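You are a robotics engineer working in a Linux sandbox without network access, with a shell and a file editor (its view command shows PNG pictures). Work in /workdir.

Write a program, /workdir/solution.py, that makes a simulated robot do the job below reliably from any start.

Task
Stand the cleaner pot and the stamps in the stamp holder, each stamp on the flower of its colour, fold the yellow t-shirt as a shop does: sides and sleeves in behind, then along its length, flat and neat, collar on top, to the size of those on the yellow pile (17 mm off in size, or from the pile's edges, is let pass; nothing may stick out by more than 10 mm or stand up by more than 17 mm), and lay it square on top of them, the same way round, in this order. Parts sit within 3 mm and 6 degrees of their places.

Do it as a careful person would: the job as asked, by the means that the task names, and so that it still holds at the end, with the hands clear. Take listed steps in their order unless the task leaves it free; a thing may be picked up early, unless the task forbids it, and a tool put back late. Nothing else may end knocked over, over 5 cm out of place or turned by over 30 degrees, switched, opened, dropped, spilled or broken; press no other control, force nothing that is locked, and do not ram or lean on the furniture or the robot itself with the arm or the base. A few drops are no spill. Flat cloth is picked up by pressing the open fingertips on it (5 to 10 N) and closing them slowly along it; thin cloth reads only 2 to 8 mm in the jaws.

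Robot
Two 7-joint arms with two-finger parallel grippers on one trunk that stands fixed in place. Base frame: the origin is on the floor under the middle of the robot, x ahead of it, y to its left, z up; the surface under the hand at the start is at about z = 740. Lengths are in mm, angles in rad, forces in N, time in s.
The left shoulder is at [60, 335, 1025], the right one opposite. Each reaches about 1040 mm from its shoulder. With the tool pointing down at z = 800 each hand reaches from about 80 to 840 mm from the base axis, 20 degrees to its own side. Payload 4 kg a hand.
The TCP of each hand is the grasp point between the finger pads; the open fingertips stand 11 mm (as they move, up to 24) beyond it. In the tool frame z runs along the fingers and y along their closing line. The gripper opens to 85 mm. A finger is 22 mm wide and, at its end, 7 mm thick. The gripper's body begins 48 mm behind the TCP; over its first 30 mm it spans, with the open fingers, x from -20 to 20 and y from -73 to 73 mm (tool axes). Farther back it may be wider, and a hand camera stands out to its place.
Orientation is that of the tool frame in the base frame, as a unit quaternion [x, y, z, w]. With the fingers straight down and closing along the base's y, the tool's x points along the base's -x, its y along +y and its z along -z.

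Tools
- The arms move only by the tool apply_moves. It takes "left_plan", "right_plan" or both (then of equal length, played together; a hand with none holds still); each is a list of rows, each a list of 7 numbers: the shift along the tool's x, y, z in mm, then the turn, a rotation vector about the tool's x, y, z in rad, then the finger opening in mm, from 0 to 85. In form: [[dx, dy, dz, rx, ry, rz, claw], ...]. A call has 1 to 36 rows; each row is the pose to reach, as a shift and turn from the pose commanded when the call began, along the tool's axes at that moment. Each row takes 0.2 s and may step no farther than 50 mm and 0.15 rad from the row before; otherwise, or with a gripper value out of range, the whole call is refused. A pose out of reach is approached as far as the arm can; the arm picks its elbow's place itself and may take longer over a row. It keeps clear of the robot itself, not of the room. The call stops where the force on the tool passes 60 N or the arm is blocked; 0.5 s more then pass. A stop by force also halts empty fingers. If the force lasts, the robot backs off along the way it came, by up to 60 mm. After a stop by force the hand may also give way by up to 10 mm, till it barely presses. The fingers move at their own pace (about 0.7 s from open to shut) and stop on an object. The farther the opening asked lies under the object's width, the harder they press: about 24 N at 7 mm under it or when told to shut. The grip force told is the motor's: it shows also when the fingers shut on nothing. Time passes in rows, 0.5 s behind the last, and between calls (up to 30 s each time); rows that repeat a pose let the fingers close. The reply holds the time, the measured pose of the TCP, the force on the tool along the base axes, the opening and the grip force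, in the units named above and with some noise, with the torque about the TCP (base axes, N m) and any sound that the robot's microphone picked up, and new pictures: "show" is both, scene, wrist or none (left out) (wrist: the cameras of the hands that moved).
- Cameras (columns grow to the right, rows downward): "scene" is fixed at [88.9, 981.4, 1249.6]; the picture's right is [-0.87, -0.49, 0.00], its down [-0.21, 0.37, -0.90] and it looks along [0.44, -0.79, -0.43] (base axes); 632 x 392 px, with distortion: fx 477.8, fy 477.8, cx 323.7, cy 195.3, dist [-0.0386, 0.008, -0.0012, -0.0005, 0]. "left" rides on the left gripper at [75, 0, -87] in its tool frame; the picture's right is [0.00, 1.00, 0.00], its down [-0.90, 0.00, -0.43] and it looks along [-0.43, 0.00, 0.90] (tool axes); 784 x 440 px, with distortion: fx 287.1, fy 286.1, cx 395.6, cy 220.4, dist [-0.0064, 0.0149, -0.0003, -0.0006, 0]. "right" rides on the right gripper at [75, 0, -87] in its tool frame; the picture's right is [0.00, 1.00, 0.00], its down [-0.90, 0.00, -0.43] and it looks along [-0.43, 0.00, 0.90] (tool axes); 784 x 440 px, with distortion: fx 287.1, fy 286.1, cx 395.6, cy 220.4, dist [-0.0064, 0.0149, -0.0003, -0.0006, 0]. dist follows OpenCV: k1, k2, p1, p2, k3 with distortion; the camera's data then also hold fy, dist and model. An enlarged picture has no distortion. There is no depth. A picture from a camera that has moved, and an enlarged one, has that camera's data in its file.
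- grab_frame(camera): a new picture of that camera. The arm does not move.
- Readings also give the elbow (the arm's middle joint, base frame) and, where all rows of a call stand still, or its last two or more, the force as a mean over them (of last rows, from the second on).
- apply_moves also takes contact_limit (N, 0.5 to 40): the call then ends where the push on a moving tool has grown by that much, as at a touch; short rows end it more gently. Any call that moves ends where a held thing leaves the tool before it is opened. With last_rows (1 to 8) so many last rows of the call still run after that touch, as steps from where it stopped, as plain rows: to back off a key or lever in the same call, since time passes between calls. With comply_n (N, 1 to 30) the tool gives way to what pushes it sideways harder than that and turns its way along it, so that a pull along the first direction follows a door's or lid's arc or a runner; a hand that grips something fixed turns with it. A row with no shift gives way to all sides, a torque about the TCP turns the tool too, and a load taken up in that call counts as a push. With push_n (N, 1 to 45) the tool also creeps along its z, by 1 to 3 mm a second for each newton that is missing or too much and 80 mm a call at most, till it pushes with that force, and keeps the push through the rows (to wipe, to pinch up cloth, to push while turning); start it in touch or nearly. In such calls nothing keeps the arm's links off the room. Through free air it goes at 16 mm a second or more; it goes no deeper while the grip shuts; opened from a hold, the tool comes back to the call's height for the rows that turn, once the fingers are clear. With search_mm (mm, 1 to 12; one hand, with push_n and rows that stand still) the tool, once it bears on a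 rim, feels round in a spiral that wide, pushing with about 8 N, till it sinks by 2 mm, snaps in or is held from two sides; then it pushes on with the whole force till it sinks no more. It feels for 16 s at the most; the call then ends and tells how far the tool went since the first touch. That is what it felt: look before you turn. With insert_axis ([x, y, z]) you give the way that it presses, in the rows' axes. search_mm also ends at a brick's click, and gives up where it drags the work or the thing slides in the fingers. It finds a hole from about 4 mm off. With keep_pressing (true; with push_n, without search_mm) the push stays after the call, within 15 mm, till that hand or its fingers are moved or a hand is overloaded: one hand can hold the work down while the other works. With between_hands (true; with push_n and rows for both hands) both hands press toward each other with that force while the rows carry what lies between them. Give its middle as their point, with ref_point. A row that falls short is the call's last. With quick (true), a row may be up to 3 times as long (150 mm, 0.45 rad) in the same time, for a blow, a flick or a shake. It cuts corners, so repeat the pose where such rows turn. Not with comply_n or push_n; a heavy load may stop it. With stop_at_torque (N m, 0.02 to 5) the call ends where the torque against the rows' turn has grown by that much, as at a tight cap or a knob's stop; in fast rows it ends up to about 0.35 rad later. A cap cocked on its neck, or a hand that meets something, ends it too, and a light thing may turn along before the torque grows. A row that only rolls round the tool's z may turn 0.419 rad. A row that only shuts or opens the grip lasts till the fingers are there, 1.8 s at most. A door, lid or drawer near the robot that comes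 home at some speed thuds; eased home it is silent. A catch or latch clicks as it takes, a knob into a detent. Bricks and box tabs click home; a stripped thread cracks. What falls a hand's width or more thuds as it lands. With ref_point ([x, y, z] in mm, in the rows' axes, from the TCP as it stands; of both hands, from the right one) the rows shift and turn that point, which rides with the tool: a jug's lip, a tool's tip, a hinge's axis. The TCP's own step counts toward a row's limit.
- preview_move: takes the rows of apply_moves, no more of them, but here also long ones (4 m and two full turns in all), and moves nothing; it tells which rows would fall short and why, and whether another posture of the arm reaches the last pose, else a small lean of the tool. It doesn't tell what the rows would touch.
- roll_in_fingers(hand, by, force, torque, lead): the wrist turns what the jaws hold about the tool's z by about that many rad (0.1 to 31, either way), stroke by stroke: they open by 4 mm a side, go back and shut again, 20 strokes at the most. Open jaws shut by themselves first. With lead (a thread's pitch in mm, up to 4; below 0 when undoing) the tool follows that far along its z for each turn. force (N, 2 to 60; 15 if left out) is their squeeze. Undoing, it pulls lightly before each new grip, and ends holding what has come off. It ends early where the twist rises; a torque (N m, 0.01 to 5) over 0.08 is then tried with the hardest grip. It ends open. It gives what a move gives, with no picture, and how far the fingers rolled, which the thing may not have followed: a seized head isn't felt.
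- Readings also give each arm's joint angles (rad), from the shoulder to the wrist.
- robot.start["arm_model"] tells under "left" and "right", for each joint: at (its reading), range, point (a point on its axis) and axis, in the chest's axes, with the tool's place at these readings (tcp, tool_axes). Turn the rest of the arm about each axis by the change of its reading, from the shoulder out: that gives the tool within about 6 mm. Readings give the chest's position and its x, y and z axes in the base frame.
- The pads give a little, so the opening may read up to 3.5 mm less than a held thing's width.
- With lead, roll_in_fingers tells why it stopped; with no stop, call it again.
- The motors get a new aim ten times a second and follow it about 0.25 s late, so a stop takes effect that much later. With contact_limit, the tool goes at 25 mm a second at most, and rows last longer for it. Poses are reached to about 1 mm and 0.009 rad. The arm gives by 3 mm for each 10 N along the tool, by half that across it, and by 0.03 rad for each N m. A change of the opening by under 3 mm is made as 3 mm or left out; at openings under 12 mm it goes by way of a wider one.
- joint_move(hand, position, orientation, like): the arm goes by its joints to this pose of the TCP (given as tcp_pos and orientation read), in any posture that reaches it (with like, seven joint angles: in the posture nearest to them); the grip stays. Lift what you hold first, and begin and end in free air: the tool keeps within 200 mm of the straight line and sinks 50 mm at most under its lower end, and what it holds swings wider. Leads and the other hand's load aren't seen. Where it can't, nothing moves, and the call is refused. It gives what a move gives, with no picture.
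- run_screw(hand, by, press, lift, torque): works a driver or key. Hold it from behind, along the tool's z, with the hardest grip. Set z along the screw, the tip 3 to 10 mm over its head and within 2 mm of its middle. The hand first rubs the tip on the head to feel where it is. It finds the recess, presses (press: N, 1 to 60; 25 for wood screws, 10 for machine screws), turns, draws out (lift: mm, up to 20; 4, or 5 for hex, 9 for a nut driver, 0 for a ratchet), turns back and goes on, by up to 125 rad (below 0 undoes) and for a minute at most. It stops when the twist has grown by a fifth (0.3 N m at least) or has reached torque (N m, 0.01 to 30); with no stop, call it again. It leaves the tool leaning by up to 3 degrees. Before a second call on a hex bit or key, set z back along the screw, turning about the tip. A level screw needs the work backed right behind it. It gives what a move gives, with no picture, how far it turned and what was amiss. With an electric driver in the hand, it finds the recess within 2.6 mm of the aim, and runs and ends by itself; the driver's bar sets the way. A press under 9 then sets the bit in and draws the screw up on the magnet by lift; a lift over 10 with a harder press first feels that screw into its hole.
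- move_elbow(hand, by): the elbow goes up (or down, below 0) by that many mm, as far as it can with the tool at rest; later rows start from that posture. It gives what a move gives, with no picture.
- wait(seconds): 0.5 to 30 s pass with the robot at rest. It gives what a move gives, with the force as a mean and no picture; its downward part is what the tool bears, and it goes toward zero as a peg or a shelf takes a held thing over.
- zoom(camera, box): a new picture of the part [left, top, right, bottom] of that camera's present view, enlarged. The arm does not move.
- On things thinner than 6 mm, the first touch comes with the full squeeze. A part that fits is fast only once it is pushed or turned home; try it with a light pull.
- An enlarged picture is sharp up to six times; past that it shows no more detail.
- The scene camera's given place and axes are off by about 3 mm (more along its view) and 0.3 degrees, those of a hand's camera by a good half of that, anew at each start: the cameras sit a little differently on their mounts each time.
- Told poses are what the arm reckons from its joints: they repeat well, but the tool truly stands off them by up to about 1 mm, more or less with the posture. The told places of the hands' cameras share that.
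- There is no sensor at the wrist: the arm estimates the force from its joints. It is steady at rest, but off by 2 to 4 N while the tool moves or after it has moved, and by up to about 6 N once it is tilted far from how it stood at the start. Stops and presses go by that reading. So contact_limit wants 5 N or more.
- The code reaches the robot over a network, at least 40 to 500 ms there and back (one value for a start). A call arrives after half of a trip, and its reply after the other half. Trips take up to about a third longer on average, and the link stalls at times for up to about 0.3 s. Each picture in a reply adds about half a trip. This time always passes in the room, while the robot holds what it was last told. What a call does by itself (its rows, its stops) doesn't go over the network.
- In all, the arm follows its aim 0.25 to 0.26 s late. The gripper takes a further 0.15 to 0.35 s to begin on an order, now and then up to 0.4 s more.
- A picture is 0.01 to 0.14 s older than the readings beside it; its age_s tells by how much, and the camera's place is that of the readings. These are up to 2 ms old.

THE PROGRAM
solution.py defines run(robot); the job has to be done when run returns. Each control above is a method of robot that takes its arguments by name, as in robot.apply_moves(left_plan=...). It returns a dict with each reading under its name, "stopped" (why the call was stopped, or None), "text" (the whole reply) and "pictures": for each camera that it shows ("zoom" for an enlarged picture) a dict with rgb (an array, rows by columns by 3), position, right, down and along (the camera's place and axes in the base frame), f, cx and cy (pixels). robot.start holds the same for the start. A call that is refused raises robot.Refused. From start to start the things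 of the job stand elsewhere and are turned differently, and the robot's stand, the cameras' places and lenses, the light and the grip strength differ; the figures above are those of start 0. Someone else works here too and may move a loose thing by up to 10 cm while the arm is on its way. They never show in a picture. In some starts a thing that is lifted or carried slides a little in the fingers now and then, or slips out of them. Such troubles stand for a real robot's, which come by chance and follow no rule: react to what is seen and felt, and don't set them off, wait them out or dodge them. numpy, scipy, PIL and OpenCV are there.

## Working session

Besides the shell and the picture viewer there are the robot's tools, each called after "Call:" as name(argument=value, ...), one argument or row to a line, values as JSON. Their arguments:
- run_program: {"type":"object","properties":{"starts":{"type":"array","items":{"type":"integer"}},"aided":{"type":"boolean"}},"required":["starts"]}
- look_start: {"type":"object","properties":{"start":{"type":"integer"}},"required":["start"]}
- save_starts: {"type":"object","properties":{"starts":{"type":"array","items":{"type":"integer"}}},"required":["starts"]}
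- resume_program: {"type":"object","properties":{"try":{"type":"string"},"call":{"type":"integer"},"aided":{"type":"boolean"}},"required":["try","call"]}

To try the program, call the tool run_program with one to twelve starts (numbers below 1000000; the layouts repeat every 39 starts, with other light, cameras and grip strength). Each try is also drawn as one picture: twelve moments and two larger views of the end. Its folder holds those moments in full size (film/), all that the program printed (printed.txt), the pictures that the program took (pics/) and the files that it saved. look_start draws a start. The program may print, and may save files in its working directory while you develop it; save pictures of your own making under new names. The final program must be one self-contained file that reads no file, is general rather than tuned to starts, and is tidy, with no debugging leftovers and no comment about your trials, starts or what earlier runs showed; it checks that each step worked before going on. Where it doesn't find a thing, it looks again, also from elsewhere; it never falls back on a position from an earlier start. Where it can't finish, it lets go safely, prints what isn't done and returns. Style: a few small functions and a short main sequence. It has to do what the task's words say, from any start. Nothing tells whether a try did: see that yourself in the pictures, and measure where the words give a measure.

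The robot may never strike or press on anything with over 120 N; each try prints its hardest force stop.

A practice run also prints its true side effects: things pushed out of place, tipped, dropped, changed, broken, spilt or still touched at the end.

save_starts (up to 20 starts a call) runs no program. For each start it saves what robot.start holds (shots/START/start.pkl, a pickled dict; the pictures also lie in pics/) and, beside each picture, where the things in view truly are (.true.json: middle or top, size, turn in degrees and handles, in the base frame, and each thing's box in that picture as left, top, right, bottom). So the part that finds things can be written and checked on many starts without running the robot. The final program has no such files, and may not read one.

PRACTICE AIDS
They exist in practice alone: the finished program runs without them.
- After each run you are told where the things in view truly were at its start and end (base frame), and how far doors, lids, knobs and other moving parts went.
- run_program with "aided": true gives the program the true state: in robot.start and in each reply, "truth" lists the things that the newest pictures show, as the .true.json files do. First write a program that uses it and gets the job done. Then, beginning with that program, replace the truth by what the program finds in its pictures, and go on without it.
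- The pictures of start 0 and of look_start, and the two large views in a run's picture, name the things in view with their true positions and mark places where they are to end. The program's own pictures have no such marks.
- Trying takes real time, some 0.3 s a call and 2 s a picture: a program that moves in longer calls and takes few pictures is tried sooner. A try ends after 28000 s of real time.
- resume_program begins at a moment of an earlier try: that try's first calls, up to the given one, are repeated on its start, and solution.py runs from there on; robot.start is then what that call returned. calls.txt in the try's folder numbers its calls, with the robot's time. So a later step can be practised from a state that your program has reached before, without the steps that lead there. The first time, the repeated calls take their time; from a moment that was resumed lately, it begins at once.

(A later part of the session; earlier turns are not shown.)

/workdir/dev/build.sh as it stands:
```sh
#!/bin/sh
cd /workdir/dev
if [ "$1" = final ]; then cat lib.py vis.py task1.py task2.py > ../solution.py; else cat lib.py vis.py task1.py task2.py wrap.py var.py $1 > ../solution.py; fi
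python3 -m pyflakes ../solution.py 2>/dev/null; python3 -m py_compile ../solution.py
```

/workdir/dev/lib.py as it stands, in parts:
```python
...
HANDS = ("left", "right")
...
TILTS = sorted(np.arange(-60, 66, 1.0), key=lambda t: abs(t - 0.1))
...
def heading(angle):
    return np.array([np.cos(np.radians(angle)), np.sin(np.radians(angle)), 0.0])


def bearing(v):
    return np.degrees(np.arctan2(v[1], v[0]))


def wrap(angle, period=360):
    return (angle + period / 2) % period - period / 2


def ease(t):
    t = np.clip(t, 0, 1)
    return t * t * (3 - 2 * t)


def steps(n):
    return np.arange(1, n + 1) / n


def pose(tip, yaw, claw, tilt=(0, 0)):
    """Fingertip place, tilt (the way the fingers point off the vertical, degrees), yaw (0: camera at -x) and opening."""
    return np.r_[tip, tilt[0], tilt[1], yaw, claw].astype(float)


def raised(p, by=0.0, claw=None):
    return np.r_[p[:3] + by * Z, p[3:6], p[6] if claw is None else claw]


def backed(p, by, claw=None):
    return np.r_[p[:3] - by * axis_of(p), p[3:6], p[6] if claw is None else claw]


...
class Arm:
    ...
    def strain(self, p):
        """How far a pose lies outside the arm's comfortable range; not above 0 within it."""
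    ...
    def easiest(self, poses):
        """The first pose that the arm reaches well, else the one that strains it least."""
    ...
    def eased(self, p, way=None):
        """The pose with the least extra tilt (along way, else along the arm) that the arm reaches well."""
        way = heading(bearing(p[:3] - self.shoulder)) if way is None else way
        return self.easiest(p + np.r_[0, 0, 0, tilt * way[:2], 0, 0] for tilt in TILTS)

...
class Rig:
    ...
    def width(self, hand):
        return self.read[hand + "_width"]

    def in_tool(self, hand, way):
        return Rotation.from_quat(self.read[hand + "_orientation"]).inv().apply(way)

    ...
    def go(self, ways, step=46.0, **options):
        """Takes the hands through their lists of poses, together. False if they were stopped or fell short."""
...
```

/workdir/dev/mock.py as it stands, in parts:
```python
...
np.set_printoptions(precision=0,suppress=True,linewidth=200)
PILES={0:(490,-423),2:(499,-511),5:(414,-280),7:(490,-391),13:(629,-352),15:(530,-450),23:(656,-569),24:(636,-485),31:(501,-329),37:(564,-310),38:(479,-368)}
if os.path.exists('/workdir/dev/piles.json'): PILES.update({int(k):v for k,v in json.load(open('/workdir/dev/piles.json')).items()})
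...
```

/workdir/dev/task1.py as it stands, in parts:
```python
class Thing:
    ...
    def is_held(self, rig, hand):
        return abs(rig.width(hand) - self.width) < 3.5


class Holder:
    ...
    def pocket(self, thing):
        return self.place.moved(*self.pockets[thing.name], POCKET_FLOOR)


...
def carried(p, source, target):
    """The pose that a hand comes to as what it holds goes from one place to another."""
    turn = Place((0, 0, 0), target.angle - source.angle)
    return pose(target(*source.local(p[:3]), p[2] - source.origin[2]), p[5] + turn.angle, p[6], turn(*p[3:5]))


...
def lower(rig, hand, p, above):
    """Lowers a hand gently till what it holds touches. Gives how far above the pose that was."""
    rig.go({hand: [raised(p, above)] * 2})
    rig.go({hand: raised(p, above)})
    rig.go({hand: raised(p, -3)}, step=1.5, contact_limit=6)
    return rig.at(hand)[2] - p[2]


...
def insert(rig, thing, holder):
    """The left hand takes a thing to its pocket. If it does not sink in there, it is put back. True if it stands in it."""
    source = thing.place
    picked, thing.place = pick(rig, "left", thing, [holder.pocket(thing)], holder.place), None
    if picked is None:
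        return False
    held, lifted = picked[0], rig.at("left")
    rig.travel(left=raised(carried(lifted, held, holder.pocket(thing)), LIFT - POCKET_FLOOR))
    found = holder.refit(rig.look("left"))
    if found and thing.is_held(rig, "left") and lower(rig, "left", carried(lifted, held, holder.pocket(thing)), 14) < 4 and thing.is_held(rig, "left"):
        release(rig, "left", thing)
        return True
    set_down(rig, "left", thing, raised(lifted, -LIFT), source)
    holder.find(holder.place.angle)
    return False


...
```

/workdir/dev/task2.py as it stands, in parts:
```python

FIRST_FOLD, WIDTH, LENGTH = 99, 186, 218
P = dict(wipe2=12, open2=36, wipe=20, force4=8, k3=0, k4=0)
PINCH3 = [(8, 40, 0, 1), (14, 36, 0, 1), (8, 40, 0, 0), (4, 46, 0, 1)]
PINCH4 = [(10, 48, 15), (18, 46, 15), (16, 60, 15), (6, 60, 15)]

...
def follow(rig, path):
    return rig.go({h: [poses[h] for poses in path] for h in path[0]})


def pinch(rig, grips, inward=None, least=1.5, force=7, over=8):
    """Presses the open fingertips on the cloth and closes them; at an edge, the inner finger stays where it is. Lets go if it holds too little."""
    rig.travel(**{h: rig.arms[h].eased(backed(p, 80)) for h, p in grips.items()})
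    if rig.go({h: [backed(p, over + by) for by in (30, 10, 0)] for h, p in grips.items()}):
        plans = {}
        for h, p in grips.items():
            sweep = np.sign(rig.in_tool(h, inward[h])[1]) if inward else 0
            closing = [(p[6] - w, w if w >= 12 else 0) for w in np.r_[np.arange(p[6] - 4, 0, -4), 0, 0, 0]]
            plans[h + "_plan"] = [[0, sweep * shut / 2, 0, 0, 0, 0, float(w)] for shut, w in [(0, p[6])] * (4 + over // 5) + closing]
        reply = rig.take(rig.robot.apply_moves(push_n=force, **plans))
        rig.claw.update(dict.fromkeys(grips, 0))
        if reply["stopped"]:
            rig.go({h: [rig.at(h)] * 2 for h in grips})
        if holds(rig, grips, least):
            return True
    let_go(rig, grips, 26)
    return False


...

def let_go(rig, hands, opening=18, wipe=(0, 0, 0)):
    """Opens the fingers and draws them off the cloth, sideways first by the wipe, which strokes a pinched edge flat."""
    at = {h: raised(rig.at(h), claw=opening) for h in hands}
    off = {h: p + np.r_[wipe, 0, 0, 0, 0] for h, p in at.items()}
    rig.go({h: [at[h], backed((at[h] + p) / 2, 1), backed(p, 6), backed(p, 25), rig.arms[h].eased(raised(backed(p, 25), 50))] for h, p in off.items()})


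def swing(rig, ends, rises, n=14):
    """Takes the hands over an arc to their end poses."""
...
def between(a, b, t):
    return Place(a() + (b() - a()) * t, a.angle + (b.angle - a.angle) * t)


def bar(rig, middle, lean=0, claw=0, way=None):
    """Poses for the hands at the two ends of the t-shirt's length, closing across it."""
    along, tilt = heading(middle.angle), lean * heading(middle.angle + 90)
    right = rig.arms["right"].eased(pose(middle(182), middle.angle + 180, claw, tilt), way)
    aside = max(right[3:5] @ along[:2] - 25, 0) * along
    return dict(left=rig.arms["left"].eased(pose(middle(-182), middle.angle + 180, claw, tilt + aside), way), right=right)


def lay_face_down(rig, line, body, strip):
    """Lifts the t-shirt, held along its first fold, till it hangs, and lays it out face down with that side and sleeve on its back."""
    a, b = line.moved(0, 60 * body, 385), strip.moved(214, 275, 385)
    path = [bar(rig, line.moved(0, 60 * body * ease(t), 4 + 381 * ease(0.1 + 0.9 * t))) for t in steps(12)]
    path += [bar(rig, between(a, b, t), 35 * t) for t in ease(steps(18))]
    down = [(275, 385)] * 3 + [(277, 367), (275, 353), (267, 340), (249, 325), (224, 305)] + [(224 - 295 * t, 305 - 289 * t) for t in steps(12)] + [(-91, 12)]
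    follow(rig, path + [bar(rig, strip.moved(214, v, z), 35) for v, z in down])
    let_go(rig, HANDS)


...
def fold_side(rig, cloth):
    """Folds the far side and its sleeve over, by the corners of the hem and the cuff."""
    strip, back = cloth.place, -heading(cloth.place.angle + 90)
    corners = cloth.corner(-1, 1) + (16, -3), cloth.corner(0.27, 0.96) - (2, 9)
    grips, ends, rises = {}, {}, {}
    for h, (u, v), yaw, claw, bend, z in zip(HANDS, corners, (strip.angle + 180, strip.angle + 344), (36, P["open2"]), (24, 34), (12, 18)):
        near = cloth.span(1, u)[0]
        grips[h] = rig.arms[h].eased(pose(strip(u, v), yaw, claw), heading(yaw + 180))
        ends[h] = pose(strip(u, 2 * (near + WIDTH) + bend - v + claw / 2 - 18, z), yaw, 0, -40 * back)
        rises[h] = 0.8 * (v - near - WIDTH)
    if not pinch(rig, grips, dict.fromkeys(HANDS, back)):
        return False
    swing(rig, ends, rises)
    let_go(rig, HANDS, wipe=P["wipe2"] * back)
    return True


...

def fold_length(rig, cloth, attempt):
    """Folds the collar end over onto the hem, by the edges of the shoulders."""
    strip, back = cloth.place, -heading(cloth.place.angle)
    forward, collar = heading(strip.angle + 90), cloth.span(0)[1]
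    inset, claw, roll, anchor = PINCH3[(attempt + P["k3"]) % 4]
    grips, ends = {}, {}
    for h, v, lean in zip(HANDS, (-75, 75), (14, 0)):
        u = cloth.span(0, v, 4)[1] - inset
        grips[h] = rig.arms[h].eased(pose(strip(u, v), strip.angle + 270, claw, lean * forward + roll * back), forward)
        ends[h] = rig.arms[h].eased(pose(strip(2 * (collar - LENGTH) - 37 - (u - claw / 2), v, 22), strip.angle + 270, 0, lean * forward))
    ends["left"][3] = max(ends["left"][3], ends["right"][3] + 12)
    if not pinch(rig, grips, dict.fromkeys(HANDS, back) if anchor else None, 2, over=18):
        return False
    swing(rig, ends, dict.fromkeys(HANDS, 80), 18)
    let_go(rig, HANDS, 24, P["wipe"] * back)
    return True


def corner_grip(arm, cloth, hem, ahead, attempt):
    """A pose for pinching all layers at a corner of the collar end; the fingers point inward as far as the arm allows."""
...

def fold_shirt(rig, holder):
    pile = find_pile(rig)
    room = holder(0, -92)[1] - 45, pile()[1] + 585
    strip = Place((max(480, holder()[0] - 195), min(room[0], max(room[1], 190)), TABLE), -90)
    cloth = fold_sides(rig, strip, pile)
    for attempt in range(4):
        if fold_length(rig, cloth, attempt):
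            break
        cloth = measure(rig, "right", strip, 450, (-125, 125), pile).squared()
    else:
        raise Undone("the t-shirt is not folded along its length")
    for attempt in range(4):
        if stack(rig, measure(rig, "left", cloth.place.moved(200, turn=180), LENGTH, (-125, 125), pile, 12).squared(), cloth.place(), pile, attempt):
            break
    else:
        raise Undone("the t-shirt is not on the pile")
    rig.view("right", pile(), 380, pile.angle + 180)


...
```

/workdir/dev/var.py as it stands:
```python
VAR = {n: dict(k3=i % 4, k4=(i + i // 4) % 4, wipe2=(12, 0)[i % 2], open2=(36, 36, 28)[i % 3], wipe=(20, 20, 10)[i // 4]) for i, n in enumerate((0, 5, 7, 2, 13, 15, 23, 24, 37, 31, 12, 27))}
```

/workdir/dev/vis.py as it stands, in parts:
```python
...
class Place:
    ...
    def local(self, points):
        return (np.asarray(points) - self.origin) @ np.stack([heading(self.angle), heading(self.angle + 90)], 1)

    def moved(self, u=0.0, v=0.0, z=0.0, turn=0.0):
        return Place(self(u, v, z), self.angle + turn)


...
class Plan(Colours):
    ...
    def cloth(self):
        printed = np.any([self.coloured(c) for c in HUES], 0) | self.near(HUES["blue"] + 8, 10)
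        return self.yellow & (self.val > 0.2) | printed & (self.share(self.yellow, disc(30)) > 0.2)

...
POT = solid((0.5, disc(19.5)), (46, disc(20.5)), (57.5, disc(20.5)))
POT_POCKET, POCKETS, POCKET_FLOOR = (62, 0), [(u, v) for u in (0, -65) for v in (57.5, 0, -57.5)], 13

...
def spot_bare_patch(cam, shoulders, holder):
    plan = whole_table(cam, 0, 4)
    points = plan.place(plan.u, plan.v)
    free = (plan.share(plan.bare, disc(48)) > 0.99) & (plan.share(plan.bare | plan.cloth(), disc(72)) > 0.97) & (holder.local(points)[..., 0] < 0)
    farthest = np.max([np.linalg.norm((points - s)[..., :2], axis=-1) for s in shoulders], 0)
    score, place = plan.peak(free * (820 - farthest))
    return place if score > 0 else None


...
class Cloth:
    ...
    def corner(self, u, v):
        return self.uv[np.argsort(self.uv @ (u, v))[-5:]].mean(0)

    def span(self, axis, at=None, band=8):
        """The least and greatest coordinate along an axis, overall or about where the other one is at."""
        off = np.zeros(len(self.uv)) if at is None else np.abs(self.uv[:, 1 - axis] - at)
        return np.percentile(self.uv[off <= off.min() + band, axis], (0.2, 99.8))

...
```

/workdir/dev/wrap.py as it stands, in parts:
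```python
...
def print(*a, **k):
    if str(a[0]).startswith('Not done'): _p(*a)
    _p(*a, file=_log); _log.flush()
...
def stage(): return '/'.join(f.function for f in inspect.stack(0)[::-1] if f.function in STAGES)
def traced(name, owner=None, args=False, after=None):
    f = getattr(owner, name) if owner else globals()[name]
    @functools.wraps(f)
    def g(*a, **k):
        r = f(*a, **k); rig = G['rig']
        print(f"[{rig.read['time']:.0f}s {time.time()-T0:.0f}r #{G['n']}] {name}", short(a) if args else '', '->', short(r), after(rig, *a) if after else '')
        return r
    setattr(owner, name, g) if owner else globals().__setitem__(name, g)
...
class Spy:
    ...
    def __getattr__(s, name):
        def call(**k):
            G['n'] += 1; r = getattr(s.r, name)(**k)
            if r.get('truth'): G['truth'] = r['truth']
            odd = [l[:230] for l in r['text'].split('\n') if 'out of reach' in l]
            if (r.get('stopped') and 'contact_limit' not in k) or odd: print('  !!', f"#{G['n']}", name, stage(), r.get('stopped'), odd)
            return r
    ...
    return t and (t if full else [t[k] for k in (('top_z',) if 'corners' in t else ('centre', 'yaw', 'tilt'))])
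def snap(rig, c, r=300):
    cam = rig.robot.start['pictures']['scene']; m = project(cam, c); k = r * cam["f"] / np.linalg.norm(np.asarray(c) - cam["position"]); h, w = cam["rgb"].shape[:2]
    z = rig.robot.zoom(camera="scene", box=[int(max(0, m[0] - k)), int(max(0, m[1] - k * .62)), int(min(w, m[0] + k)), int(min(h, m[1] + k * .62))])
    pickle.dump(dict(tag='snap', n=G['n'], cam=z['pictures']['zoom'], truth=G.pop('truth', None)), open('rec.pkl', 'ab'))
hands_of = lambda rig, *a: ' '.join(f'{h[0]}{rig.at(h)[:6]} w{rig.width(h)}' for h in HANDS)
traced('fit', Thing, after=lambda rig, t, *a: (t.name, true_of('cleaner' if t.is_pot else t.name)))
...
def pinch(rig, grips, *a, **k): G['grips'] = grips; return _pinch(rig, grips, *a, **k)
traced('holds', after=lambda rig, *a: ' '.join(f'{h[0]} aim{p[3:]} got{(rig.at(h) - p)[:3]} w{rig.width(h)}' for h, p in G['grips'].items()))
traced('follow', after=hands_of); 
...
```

```bash
cd /workdir; python3 - <<'E'
import re
s=open('dev/task2.py').read()
s=s.replace('''FIRST_FOLD, WIDTH, LENGTH = 99, 186, 218
P = dict(wipe2=12, open2=36, wipe=20, force4=8, k3=0, k4=0)
PINCH3 = [(8, 40, 0, 1), (14, 36, 0, 1), (8, 40, 0, 0), (4, 46, 0, 1)]
PINCH4 = [(10, 48, 15), (18, 46, 15), (16, 60, 15), (6, 60, 15)]''','''FIRST_FOLD, WIDTH, LENGTH = 99, 186, 220
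P = dict(wipe2=12, wipe=20, wipe4=20, k3=0, k4=0, v4=75)
PINCH3 = [(8, 40, 0, 1, 10), (8, 40, 0, 0, 8)]
PINCH4 = [(8, 44, 12, 1, 8), (10, 44, 12, 1, 15), (10, 44, 0, 0, 15), (12, 52, 12, 0, 12), (14, 56, 6, 1, 20), (8, 40, 20, 1, 12)]''')
s=s.replace('(36, P["open2"])','(36, 36)')
s=s.replace('''    aside = max(right[3:5] @ along[:2] - 25, 0) * along
''','''    ahead = right[3:5] @ along[:2]
    aside = np.clip(ahead, max(ahead - 25, 0), max(ahead - 25, 28)) * along
''')
s=s.replace('''    path = [bar(rig, line.moved(0, 60 * body * ease(t), 4 + 381 * ease(0.1 + 0.9 * t))) for t in steps(12)]
    path += [bar(rig, between(a, b, t), 35 * t) for t in ease(steps(18))]
''','''    path = [bar(rig, between(a, b, s).moved(0, 60 * body * (ease(t) - 1), 381 * (ease(0.1 + 0.9 * t) - 1)), 35 * s)
            for t, s in zip(steps(26) * 26 / 12, ease(steps(26) * 1.25 - 0.25))]
''')
a=s.index("def fold_length"); b=s.index("def fold_shirt")
s=s[:a]+'''def end_grips(rig, cloth, inset, claw, roll=0, apart=75):
    """Poses for the hands side by side at the corners of the cloth's front end, closing across that edge, and the way into the cloth."""
    place, grips = cloth.place, {}
    back, forward = -heading(place.angle), heading(wrap(place.angle + 90, 180))
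    for h, arm in rig.arms.items():
        v = -arm.side * apart * (forward @ heading(place.angle + 90))
        tip = place(cloth.span(0, v, 4)[1] - inset, v, 3)
        grips[h] = arm.eased(pose(tip, bearing(forward) + 180, claw, 14 * (h == "left") * forward + roll * back), forward)
    grips["left"][3] = max(grips["left"][3], grips["right"][3] + 12)
    return grips, dict.fromkeys(HANDS, back)


def fold_length(rig, cloth, attempt):
    """Folds the collar end over onto the hem, by the edges of the shoulders."""
    strip, collar, ends = cloth.place, cloth.span(0)[1], {}
    inset, claw, roll, anchor, force = PINCH3[(attempt + P["k3"]) % 2]
    grips, inward = end_grips(rig, cloth, inset, claw, roll)
    for h, p in grips.items():
        u, v = strip.local(p[:3])
        ends[h] = rig.arms[h].eased(np.r_[strip(2 * (collar - LENGTH) - 37 - (u - claw / 2), v, 22), p[3:]])
    ends["left"][3] = max(ends["left"][3], ends["right"][3] + 12)
    if not pinch(rig, grips, inward if anchor else None, 2, force, 15):
        return False
    swing(rig, ends, dict.fromkeys(HANDS, 80), 18)
    let_go(rig, HANDS, 24, P["wipe"] * inward["left"])
    return True


def stack(rig, cloth, hem, pile, attempt):
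    """Lifts the folded t-shirt by the corners of its collar end and lays it on the pile, fold first."""
    packet, goal = cloth.place, pile.moved(-112)
    inset, claw, roll, anchor, force = PINCH4[(attempt + P["k4"]) % 6]
    grips, inward = end_grips(rig, cloth, inset, claw, roll, P["v4"])
    if not pinch(rig, grips, inward if anchor else None, 5.5, force, 30):
        return False
    held = {h: rig.at(h) for h in HANDS}
    hang = np.mean([packet.local(p[:3])[0] for p in grips.values()]) - claw / 2

    def hands(fold, u, z):
        poses = {h: carried(p, packet, fold) for h, p in held.items()}
        return {h: rig.arms[h].eased(np.r_[fold(u, fold.local(p[:3])[1], z), p[3:]]) for h, p in poses.items()}
    a, b = packet.moved(15, 0, hang + 80), goal.moved(5, 0, hang + 45)
    path = [hands(packet, 15 + (hang - 5) * np.cos(t * np.pi / 2), 10 + (hang + 70) * np.sin(t * np.pi / 2)) for t in steps(9)]
    path += [hands(between(a, b, t), 0, 0) for t in np.r_[ease(steps(20)), 1, 1]]
    down = [hands(goal, 5 + (hang + 5) * np.sin(t * np.pi / 2) ** 1.3, 22 + (hang - 15) * abs(np.cos(t * np.pi / 2)) ** 1.3) for t in steps(12)]
    both = sum(np.hypot(*poses["left"][3:5]) < 55 + 0.12 * (poses["left"][2] - goal.origin[2]) for poses in down)
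    if follow(rig, path) and follow(rig, down[:max(both, 7)]) and both < len(down):
        let_go(rig, ["left"], 26)
        rig.go({"right": [poses["right"] for poses in down[max(both, 7):]]})
    let_go(rig, [h for h in HANDS if rig.claw[h] == 0], 26, P["wipe4"] * heading(goal.angle))
    return True


'''+s[b:]
s=s.replace('''    off = {h: p + np.r_[wipe, 0, 0, 0, 0] for h, p in at.items()}
''','''    off = {h: rig.arms[h].eased(p + np.r_[wipe, 0, 0, 0, 0]) for h, p in at.items()}
''')
open('dev/task2.py','w').write(s)

s=open('dev/vis.py').read()
s=s.replace("for u in (0, -65) for v in (57.5, 0, -57.5)","for u in (0, -66) for v in (58, 0, -58)")
s=s.replace("& (holder.local(points)[..., 0] < 0)","& np.any(holder.local(points) < (0, -340), -1)").replace("(820 - farthest)","(865 - farthest)")
open('dev/vis.py','w').write(s)

s=open('dev/task1.py').read()
s=s.replace('''    rig.go({hand: [raised(p, above)] * 2})
    rig.go({hand: raised(p, above)})
    rig.go({hand: raised(p, -3)}, step=1.5, contact_limit=6)
    return rig.at(hand)[2] - p[2]
''','''    rig.go({hand: [raised(rig.at(hand), 5), raised(p, above), raised(p, above)]})
    rig.go({hand: raised(p, above)})
    rig.go({hand: raised(p, -3)}, step=1.5, contact_limit=6)
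    return rig.at(hand)[2] - p[2]


def seat(rig, thing, p):
    """Lowers a thing into its pocket; where it rests on the rim, tries a little to each side."""
    for shift in ((0, 0), (-1.2, 0), (0, -1.2), (0, 1.2), (1.2, 0)):
        above = lower(rig, "left", p + np.r_[shift, np.zeros(5)], 14)
        if above < 4 or above > 11:
            break
    return above < 4 and thing.is_held(rig, "left")
''')
s=s.replace('''lower(rig, "left", carried(lifted, held, holder.pocket(thing)), 14) < 4 and thing.is_held(rig, "left"):''','''seat(rig, thing, carried(lifted, held, holder.pocket(thing))):''')
s=s.replace("> 830:","> 870:")
open('dev/task1.py','w').write(s)

s=open('dev/wrap.py').read()
s=s.replace('''traced('holds', after=lambda rig, *a: ' '.join(f'{h[0]} aim{p[3:]} got{(rig.at(h) - p)[:3]} w{rig.width(h)}' for h, p in G['grips'].items()))''',
'''traced('holds', after=lambda rig, *a: ' '.join(f'{h[0]} aim{p[3:]} got{(rig.at(h) - p)[:3]} w{rig.width(h)} elb{np.array(rig.read[h + "_elbow"]).astype(int)}' for h, p in G['grips'].items()))
_holds = holds
def holds(rig, hands, least):
    r = _holds(rig, hands, least)
    if not stage().endswith('stack') or not _holds(rig, hands, 1): return r
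    at = {h: rig.at(h) for h in hands}; rig.go({h: raised(p, 45) for h, p in at.items()}, step=20)
    t = snap(rig, at['left'][:3] + (60, -60, 30), 170, 'yellow'); up = t and min(c[2] for c in t['corners'][:2]) > 770
    print('lifted', t and t['corners'], [rig.width(h) for h in hands], up)
    if not up: rig.go({h: raised(p, 8) for h, p in at.items()}, step=20)
    return up if t else r''')
s=s.replace("def snap(rig, c, r=300):","def snap(rig, c, r=300, word=''):")
s=s.replace("""    pickle.dump(dict(tag='snap', n=G['n'], cam=z['pictures']['zoom'], truth=G.pop('truth', None)), open('rec.pkl', 'ab'))
""","""    T = G.pop('truth', None); pickle.dump(dict(tag='snap', n=G['n'], cam=z['pictures']['zoom'], truth=T), open('rec.pkl', 'ab'))
    if word and not any(t['name'].startswith(word) for t in T or []): rig.robot.grab_frame(camera='left'); T = G.pop('truth', None)
    return next((t for t in T or [] if t['name'].startswith(word)), None)
""")
s=s.replace("r.get('stopped'), odd)","r.get('stopped'), odd, r['left_elbow'], r['right_elbow'], r['left_tcp_pos'], r['right_tcp_pos'])")
open('dev/wrap.py','w').write(s)
open('dev/var.py','w').write("VAR = {n: dict(k3=(i + i // 6) % 2, k4=i % 6, wipe2=12, wipe4=(20, 12)[i // 6], v4=(75, 68)[i // 6]) for i, n in enumerate((0, 5, 7, 2, 13, 15, 23, 24, 37, 31, 12, 27))}\n")
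s=open('dev/mock.py').read()
s=s.replace("PILES={0:","PILES={12:(612,-565,22),27:(571,-552,-18),4:(575,-456),8:(415,-313),9:(455,-300),17:(519,-502,-8),18:(591,-323,15),21:(519,-497,-13),26:(427,-479,-9),32:(471,-427),34:(479,-421,-9),0:").replace("23:(656,-569),24:(636,-485)","23:(656,-569,15),24:(636,-485,-25)").replace("s.w=4","s.w=6").replace("M.w=4","M.w=6")
open('dev/mock.py','w').write(s)
E
python3 dev/mock.py 0 5 7 2 13 15 23 24 37 31 12 27; dev/build.sh
```

```text
0 (576, 1) [ 490. -423.] t 266 {'stack/pinch/travel..near': 24, 'stack/pinch.left.strain': 268, 'stack/pinch..near': 2, 'stack.left.strain': 145, 'stack..near': 18}
5 (526, 51) [ 414. -280.] t 253 {'fold_length/swing..near': 15, 'fold_length/let_go..near': 18, 'measure/view/travel..near': 18, 'stack/pinch/travel.left.strain': 476, 'stack/pinch/travel.left.roll': 29, 'stack/pinch/travel.left.tilt': 35, 'stack/pinch/travel.right.tilt': 12, 'stack/pinch/travel..near': 53, 'stack/pinch.left.strain': 237, 'stack/pinch.left.roll': 5, 'stack/pinch.left.tilt': 28, 'stack/pinch.right.strain': 5, 'stack/pinch.right.tilt': 11, 'stack/pinch..near': 67, 'stack.left.strain': 1162, 'stack.left.tilt': 15, 'stack.right.tilt': 10, 'stack..near': 124, 'stack/let_go.left.tilt': 14, 'stack/let_go..near': 94, 'stack/let_go.right.tilt': 10, 'view/travel.left.tilt': 14, 'view/travel.right.tilt': 10, 'view/travel..near': 48}
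7 (526, 1) [ 490. -391.] t 269 {'stack/pinch/travel..near': 29, 'stack/pinch.left.strain': 290, 'stack/pinch..near': 4, 'stack.left.strain': 156, 'stack..near': 21}
2 (526, -99) [ 499. -511.] t 270 {'stack/pinch/travel..near': 8, 'stack/pinch.left.strain': 184, 'stack.left.strain': 69, 'stack..near': 7}
13 (626, 1) [ 629. -352.] t 274 {'fold_length/let_go..near': 5, 'measure/view/travel..near': 5, 'stack/pinch/travel..near': 91, 'stack/pinch.left.strain': 766, 'stack/pinch..near': 50, 'stack.left.strain': 399, 'stack..near': 54, 'stack/let_go.left.tilt': 3, 'view/travel.left.tilt': 3}
15 (626, -49) [ 530. -450.] t 269 {'stack/pinch/travel..near': 29, 'stack/pinch.left.strain': 288, 'stack/pinch..near': 4, 'stack.left.strain': 154, 'stack..near': 20}
23 (726, -149) [ 656. -569.] t 271 {'stack/pinch/travel..near': 18, 'stack/pinch.left.strain': 174, 'stack.left.strain': 67, 'stack.left.tilt': 13, 'stack..near': 9, 'stack/let_go.left.strain': 24, 'stack/let_go.left.tilt': 13, 'view/travel.left.strain': 7, 'view/travel.left.tilt': 12}
24 (676, -99) [ 636. -485.] t 274 {'stack/pinch/travel..near': 25, 'stack/pinch.left.strain': 248, 'stack/pinch..near': 2, 'stack.left.strain': 137, 'stack.left.tilt': 17, 'stack..near': 19, 'stack/let_go.left.strain': 32, 'stack/let_go.left.tilt': 17, 'view/travel.left.tilt': 15}
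37 (676, 51) [ 564. -310.] t 276 {'fold_sides/turn_over/pinch/travel..near': 6, 'fold_length/swing..near': 11, 'fold_length/let_go..near': 15, 'measure/view/travel..near': 15, 'stack/pinch/travel.left.strain': 1309, 'stack/pinch/travel.left.roll': 17, 'stack/pinch/travel.left.tilt': 35, 'stack/pinch/travel.right.tilt': 11, 'stack/pinch/travel..near': 96, 'stack/pinch.left.strain': 1007, 'stack/pinch.left.roll': 11, 'stack/pinch.left.tilt': 29, 'stack/pinch.right.tilt': 11, 'stack/pinch..near': 69, 'stack.left.strain': 941, 'stack.left.tilt': 21, 'stack.right.tilt': 11, 'stack..near': 127, 'stack/let_go.left.tilt': 21, 'stack/let_go..near': 86, 'stack/let_go.right.tilt': 11, 'view/travel.left.tilt': 21, 'view/travel.right.tilt': 11, 'view/travel..near': 52}
31 (576, 1) [ 501. -329.] t 271 {'fold_length/swing..near': 5, 'fold_length/let_go..near': 12, 'measure/view/travel..near': 12, 'stack/pinch/travel..near': 105, 'stack/pinch.left.strain': 1053, 'stack/pinch..near': 82, 'stack.left.strain': 817, 'stack..near': 74, 'stack/let_go..near': 15, 'view/travel..near': 11}
12 (676, -149) [ 612. -565.] t 274 {'stack/pinch/travel..near': 1, 'stack/pinch.left.strain': 106, 'stack.left.strain': 39, 'stack.left.tilt': 6, 'stack/let_go.left.strain': 11, 'stack/let_go.left.tilt': 6, 'view/travel.left.tilt': 5}
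27 (626, -149) [ 571. -552.] t 277 {'stack/pinch.left.strain': 51, 'stack/pinch.right.strain': 1, 'stack.left.tilt': 10, 'stack/let_go.left.strain': 30, 'stack/let_go.left.tilt': 11, 'view/travel.left.strain': 6, 'view/travel.left.tilt': 10}
```

```bash
cd /workdir; python3 - <<'E'
s=open('dev/task2.py').read()
s=s.replace('''PINCH4 = [(8, 44, 12, 1, 8), (10, 44, 12, 1, 15), (10, 44, 0, 0, 15), (12, 52, 12, 0, 12), (14, 56, 6, 1, 20), (8, 40, 20, 1, 12)]''',
'''PINCH4 = [(22, 56, 12, 0, 10, 3), (22, 56, 12, 0, 18, 3), (18, 48, 9, 0, 14, 3), (26, 64, 12, 0, 14, 3), (14, 52, 12, 0.5, 14, 10), (10, 48, 12, 1, 18, 16)]''').replace("v4=75","lean4=40")
s=s.replace('''sweep = np.sign(rig.in_tool(h, inward[h])[1]) if inward else 0''','''sweep = np.sign(rig.in_tool(h, inward[h])[1]) * np.linalg.norm(inward[h]) if inward else 0''')
s=s.replace('''def let_go(rig, hands, opening=18, wipe=(0, 0, 0)):''','''def let_go(rig, hands, opening=18, wipe=None):''').replace("p + np.r_[wipe, 0, 0, 0, 0]) for h, p in at.items()}","moved(p, wipe[h] if wipe else 0)) for h, p in at.items()}")
s=s.replace('wipe=P["wipe2"] * back)','wipe=dict.fromkeys(HANDS, P["wipe2"] * back))').replace('P["wipe"] * inward["left"])','{h: P["wipe"] * way for h, way in inward.items()})')
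a=s.index("def stack"); b=s.index("def fold_shirt")
s=s[:a]+'''def corner_grip(arm, cloth, hem, inset, claw, most):
    """A pose for pinching all layers at a side of the collar end; the fingers point inward as far as the arm allows."""
    packet, side = cloth.place, arm.side
    front, inward = heading(packet.angle), -side * heading(packet.angle + 90)
    u = min(cloth.corner(1, side)[0], hem) - 15
    tip = packet(u, cloth.span(1, u)[int(side > 0)] - side * inset, 4)
    return arm.easiest(pose(tip, packet.angle + 180, claw, roll * inward + lean * front) for limit in (16, 24, 32, 45) for roll in np.arange(most, -4, -3) for lean in TILTS[:2 * limit:3])


def stack(rig, cloth, hem, pile, attempt):
    """Lifts the folded t-shirt by the corners of its collar end and lays it on the pile, fold first."""
    packet, goal = cloth.place, pile.moved(-112)
    inset, claw, roll, anchor, force, spread = PINCH4[(attempt + P["k4"]) % 6]
    grips = {h: corner_grip(arm, cloth, packet.local(hem)[0], inset, claw, roll) for h, arm in rig.arms.items()}
    if not pinch(rig, grips, {h: -anchor * arm.side * heading(packet.angle + 90) for h, arm in rig.arms.items()}, 5.5, force, 30):
        return False
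    held = {h: packet.local(rig.at(h)[:3]) + (0, spread * arm.side) for h, arm in rig.arms.items()}
    hang = np.mean([u for u, _ in held.values()])

    def hands(fold, u, z, lean):
        front, left = heading(fold.angle), heading(fold.angle + 90)
        return {h: arm.eased(pose(fold(u + held[h][0] - hang, held[h][1], z), fold.angle + 180, 0, (12 + (P["lean4"] - 12) * lean) * front - 14 * arm.side * left))
                for h, arm in rig.arms.items()}
    a, b = packet.moved(15, 0, hang + 80), goal.moved(5, 0, hang + 45)
    path = [hands(packet, 15 + (hang - 10) * np.cos(t), 10 + (hang + 70) * np.sin(t), np.sin(t)) for t in steps(9) * np.pi / 2]
    path += [hands(between(a, b, t), 0, 0, 1) for t in np.r_[ease(steps(20)), 1, 1]]
    down = [hands(goal, 5 + (hang - 3) * np.sin(t) ** 1.3, 22 + (hang - 15) * abs(np.cos(t)) ** 1.3, np.cos(t)) for t in steps(12) * np.pi / 2]
    both = max(7, sum(np.hypot(*poses["left"][3:5]) < 68 and rig.arms["left"].strain(poses["left"]) <= 0 for poses in down))
    outward = {h: P["wipe4"] * arm.side * heading(goal.angle + 90) for h, arm in rig.arms.items()}
    if follow(rig, path) and follow(rig, down[:both]) and both < len(down):
        let_go(rig, ["left"], 26, outward)
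        rig.go({"right": [poses["right"] for poses in down[both:]]})
    let_go(rig, [h for h in HANDS if rig.claw[h] == 0], 26, outward)
    return True


'''+s[b:]
open('dev/task2.py','w').write(s)
s=open('dev/lib.py').read()
s=s.replace('''def backed(p''','''def moved(p, by):
    return np.r_[p[:3] + by, p[3:]]


def backed(p''')
open('dev/lib.py','w').write(s)
s=open('dev/task1.py').read()
s=s.replace("((0, 0), (-1.2, 0), (0, -1.2), (0, 1.2), (1.2, 0)):","(0, (-1.2, 0, 0), (0, -1.2, 0), (0, 1.2, 0), (1.2, 0, 0)):").replace("p + np.r_[shift, np.zeros(5)]","moved(p, shift)")
open('dev/task1.py','w').write(s)
open('dev/var.py','w').write("VAR = {n: dict(k3=(i + i // 6) % 2, k4=i % 6, wipe2=12, wipe4=(20, 8)[i % 2], lean4=(40, 40, 15)[(i + i // 6) % 3]) for i, n in enumerate((0, 5, 7, 2, 13, 15, 23, 24, 37, 31, 12, 27))}\n")
E
python3 dev/mock.py 0 5 7 2 13 15 23 24 37 31 12 27; dev/build.sh
```

```text
0 (576, 1) [ 490. -423.] t 267 {'stack.left.roll': 4}
5 (526, 51) [ 414. -280.] t 248 {'fold_length/swing..near': 15, 'fold_length/let_go..near': 18, 'measure/view/travel..near': 18}
7 (526, 1) [ 490. -391.] t 269 {'stack.left.roll': 4}
2 (526, -99) [ 499. -511.] t 272 {'stack.left.roll': 6}
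13 (626, 1) [ 629. -352.] t 272 {'fold_length/let_go..near': 5, 'measure/view/travel..near': 5, 'stack.left.roll': 3}
15 (626, -49) [ 530. -450.] t 269 {'stack.left.roll': 4}
23 (726, -149) [ 656. -569.] t 273 {'stack.left.strain': 1, 'stack.left.roll': 1, 'stack.left.tilt': 18, 'stack/let_go.left.strain': 20, 'stack/let_go.left.tilt': 15, 'view/travel.left.strain': 24, 'view/travel.left.tilt': 10}
24 (676, -99) [ 636. -485.] t 274 {'stack.left.roll': 2, 'stack.left.tilt': 6, 'stack/let_go.left.strain': 11, 'stack/let_go.left.tilt': 6, 'view/travel.left.strain': 4, 'view/travel.left.tilt': 5}
37 (676, 51) [ 564. -310.] t 271 {'fold_sides/turn_over/pinch/travel..near': 6, 'fold_length/swing..near': 11, 'fold_length/let_go..near': 15, 'measure/view/travel..near': 15}
31 (576, 1) [ 501. -329.] t 269 {'fold_length/swing..near': 5, 'fold_length/let_go..near': 12, 'measure/view/travel..near': 12, 'stack.left.roll': 2}
12 (676, -149) [ 612. -565.] t 276 {'stack.left.roll': 5, 'stack.left.tilt': 19, 'stack/let_go.left.strain': 4, 'stack/let_go.left.tilt': 11, 'view/travel.left.strain': 10, 'view/travel.left.tilt': 8}
27 (626, -149) [ 571. -552.] t 279 {'stack.left.roll': 8, 'stack.left.tilt': 7, 'stack/let_go.left.strain': 12, 'stack/let_go.left.tilt': 7, 'view/travel.left.strain': 11, 'view/travel.left.tilt': 5}
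```

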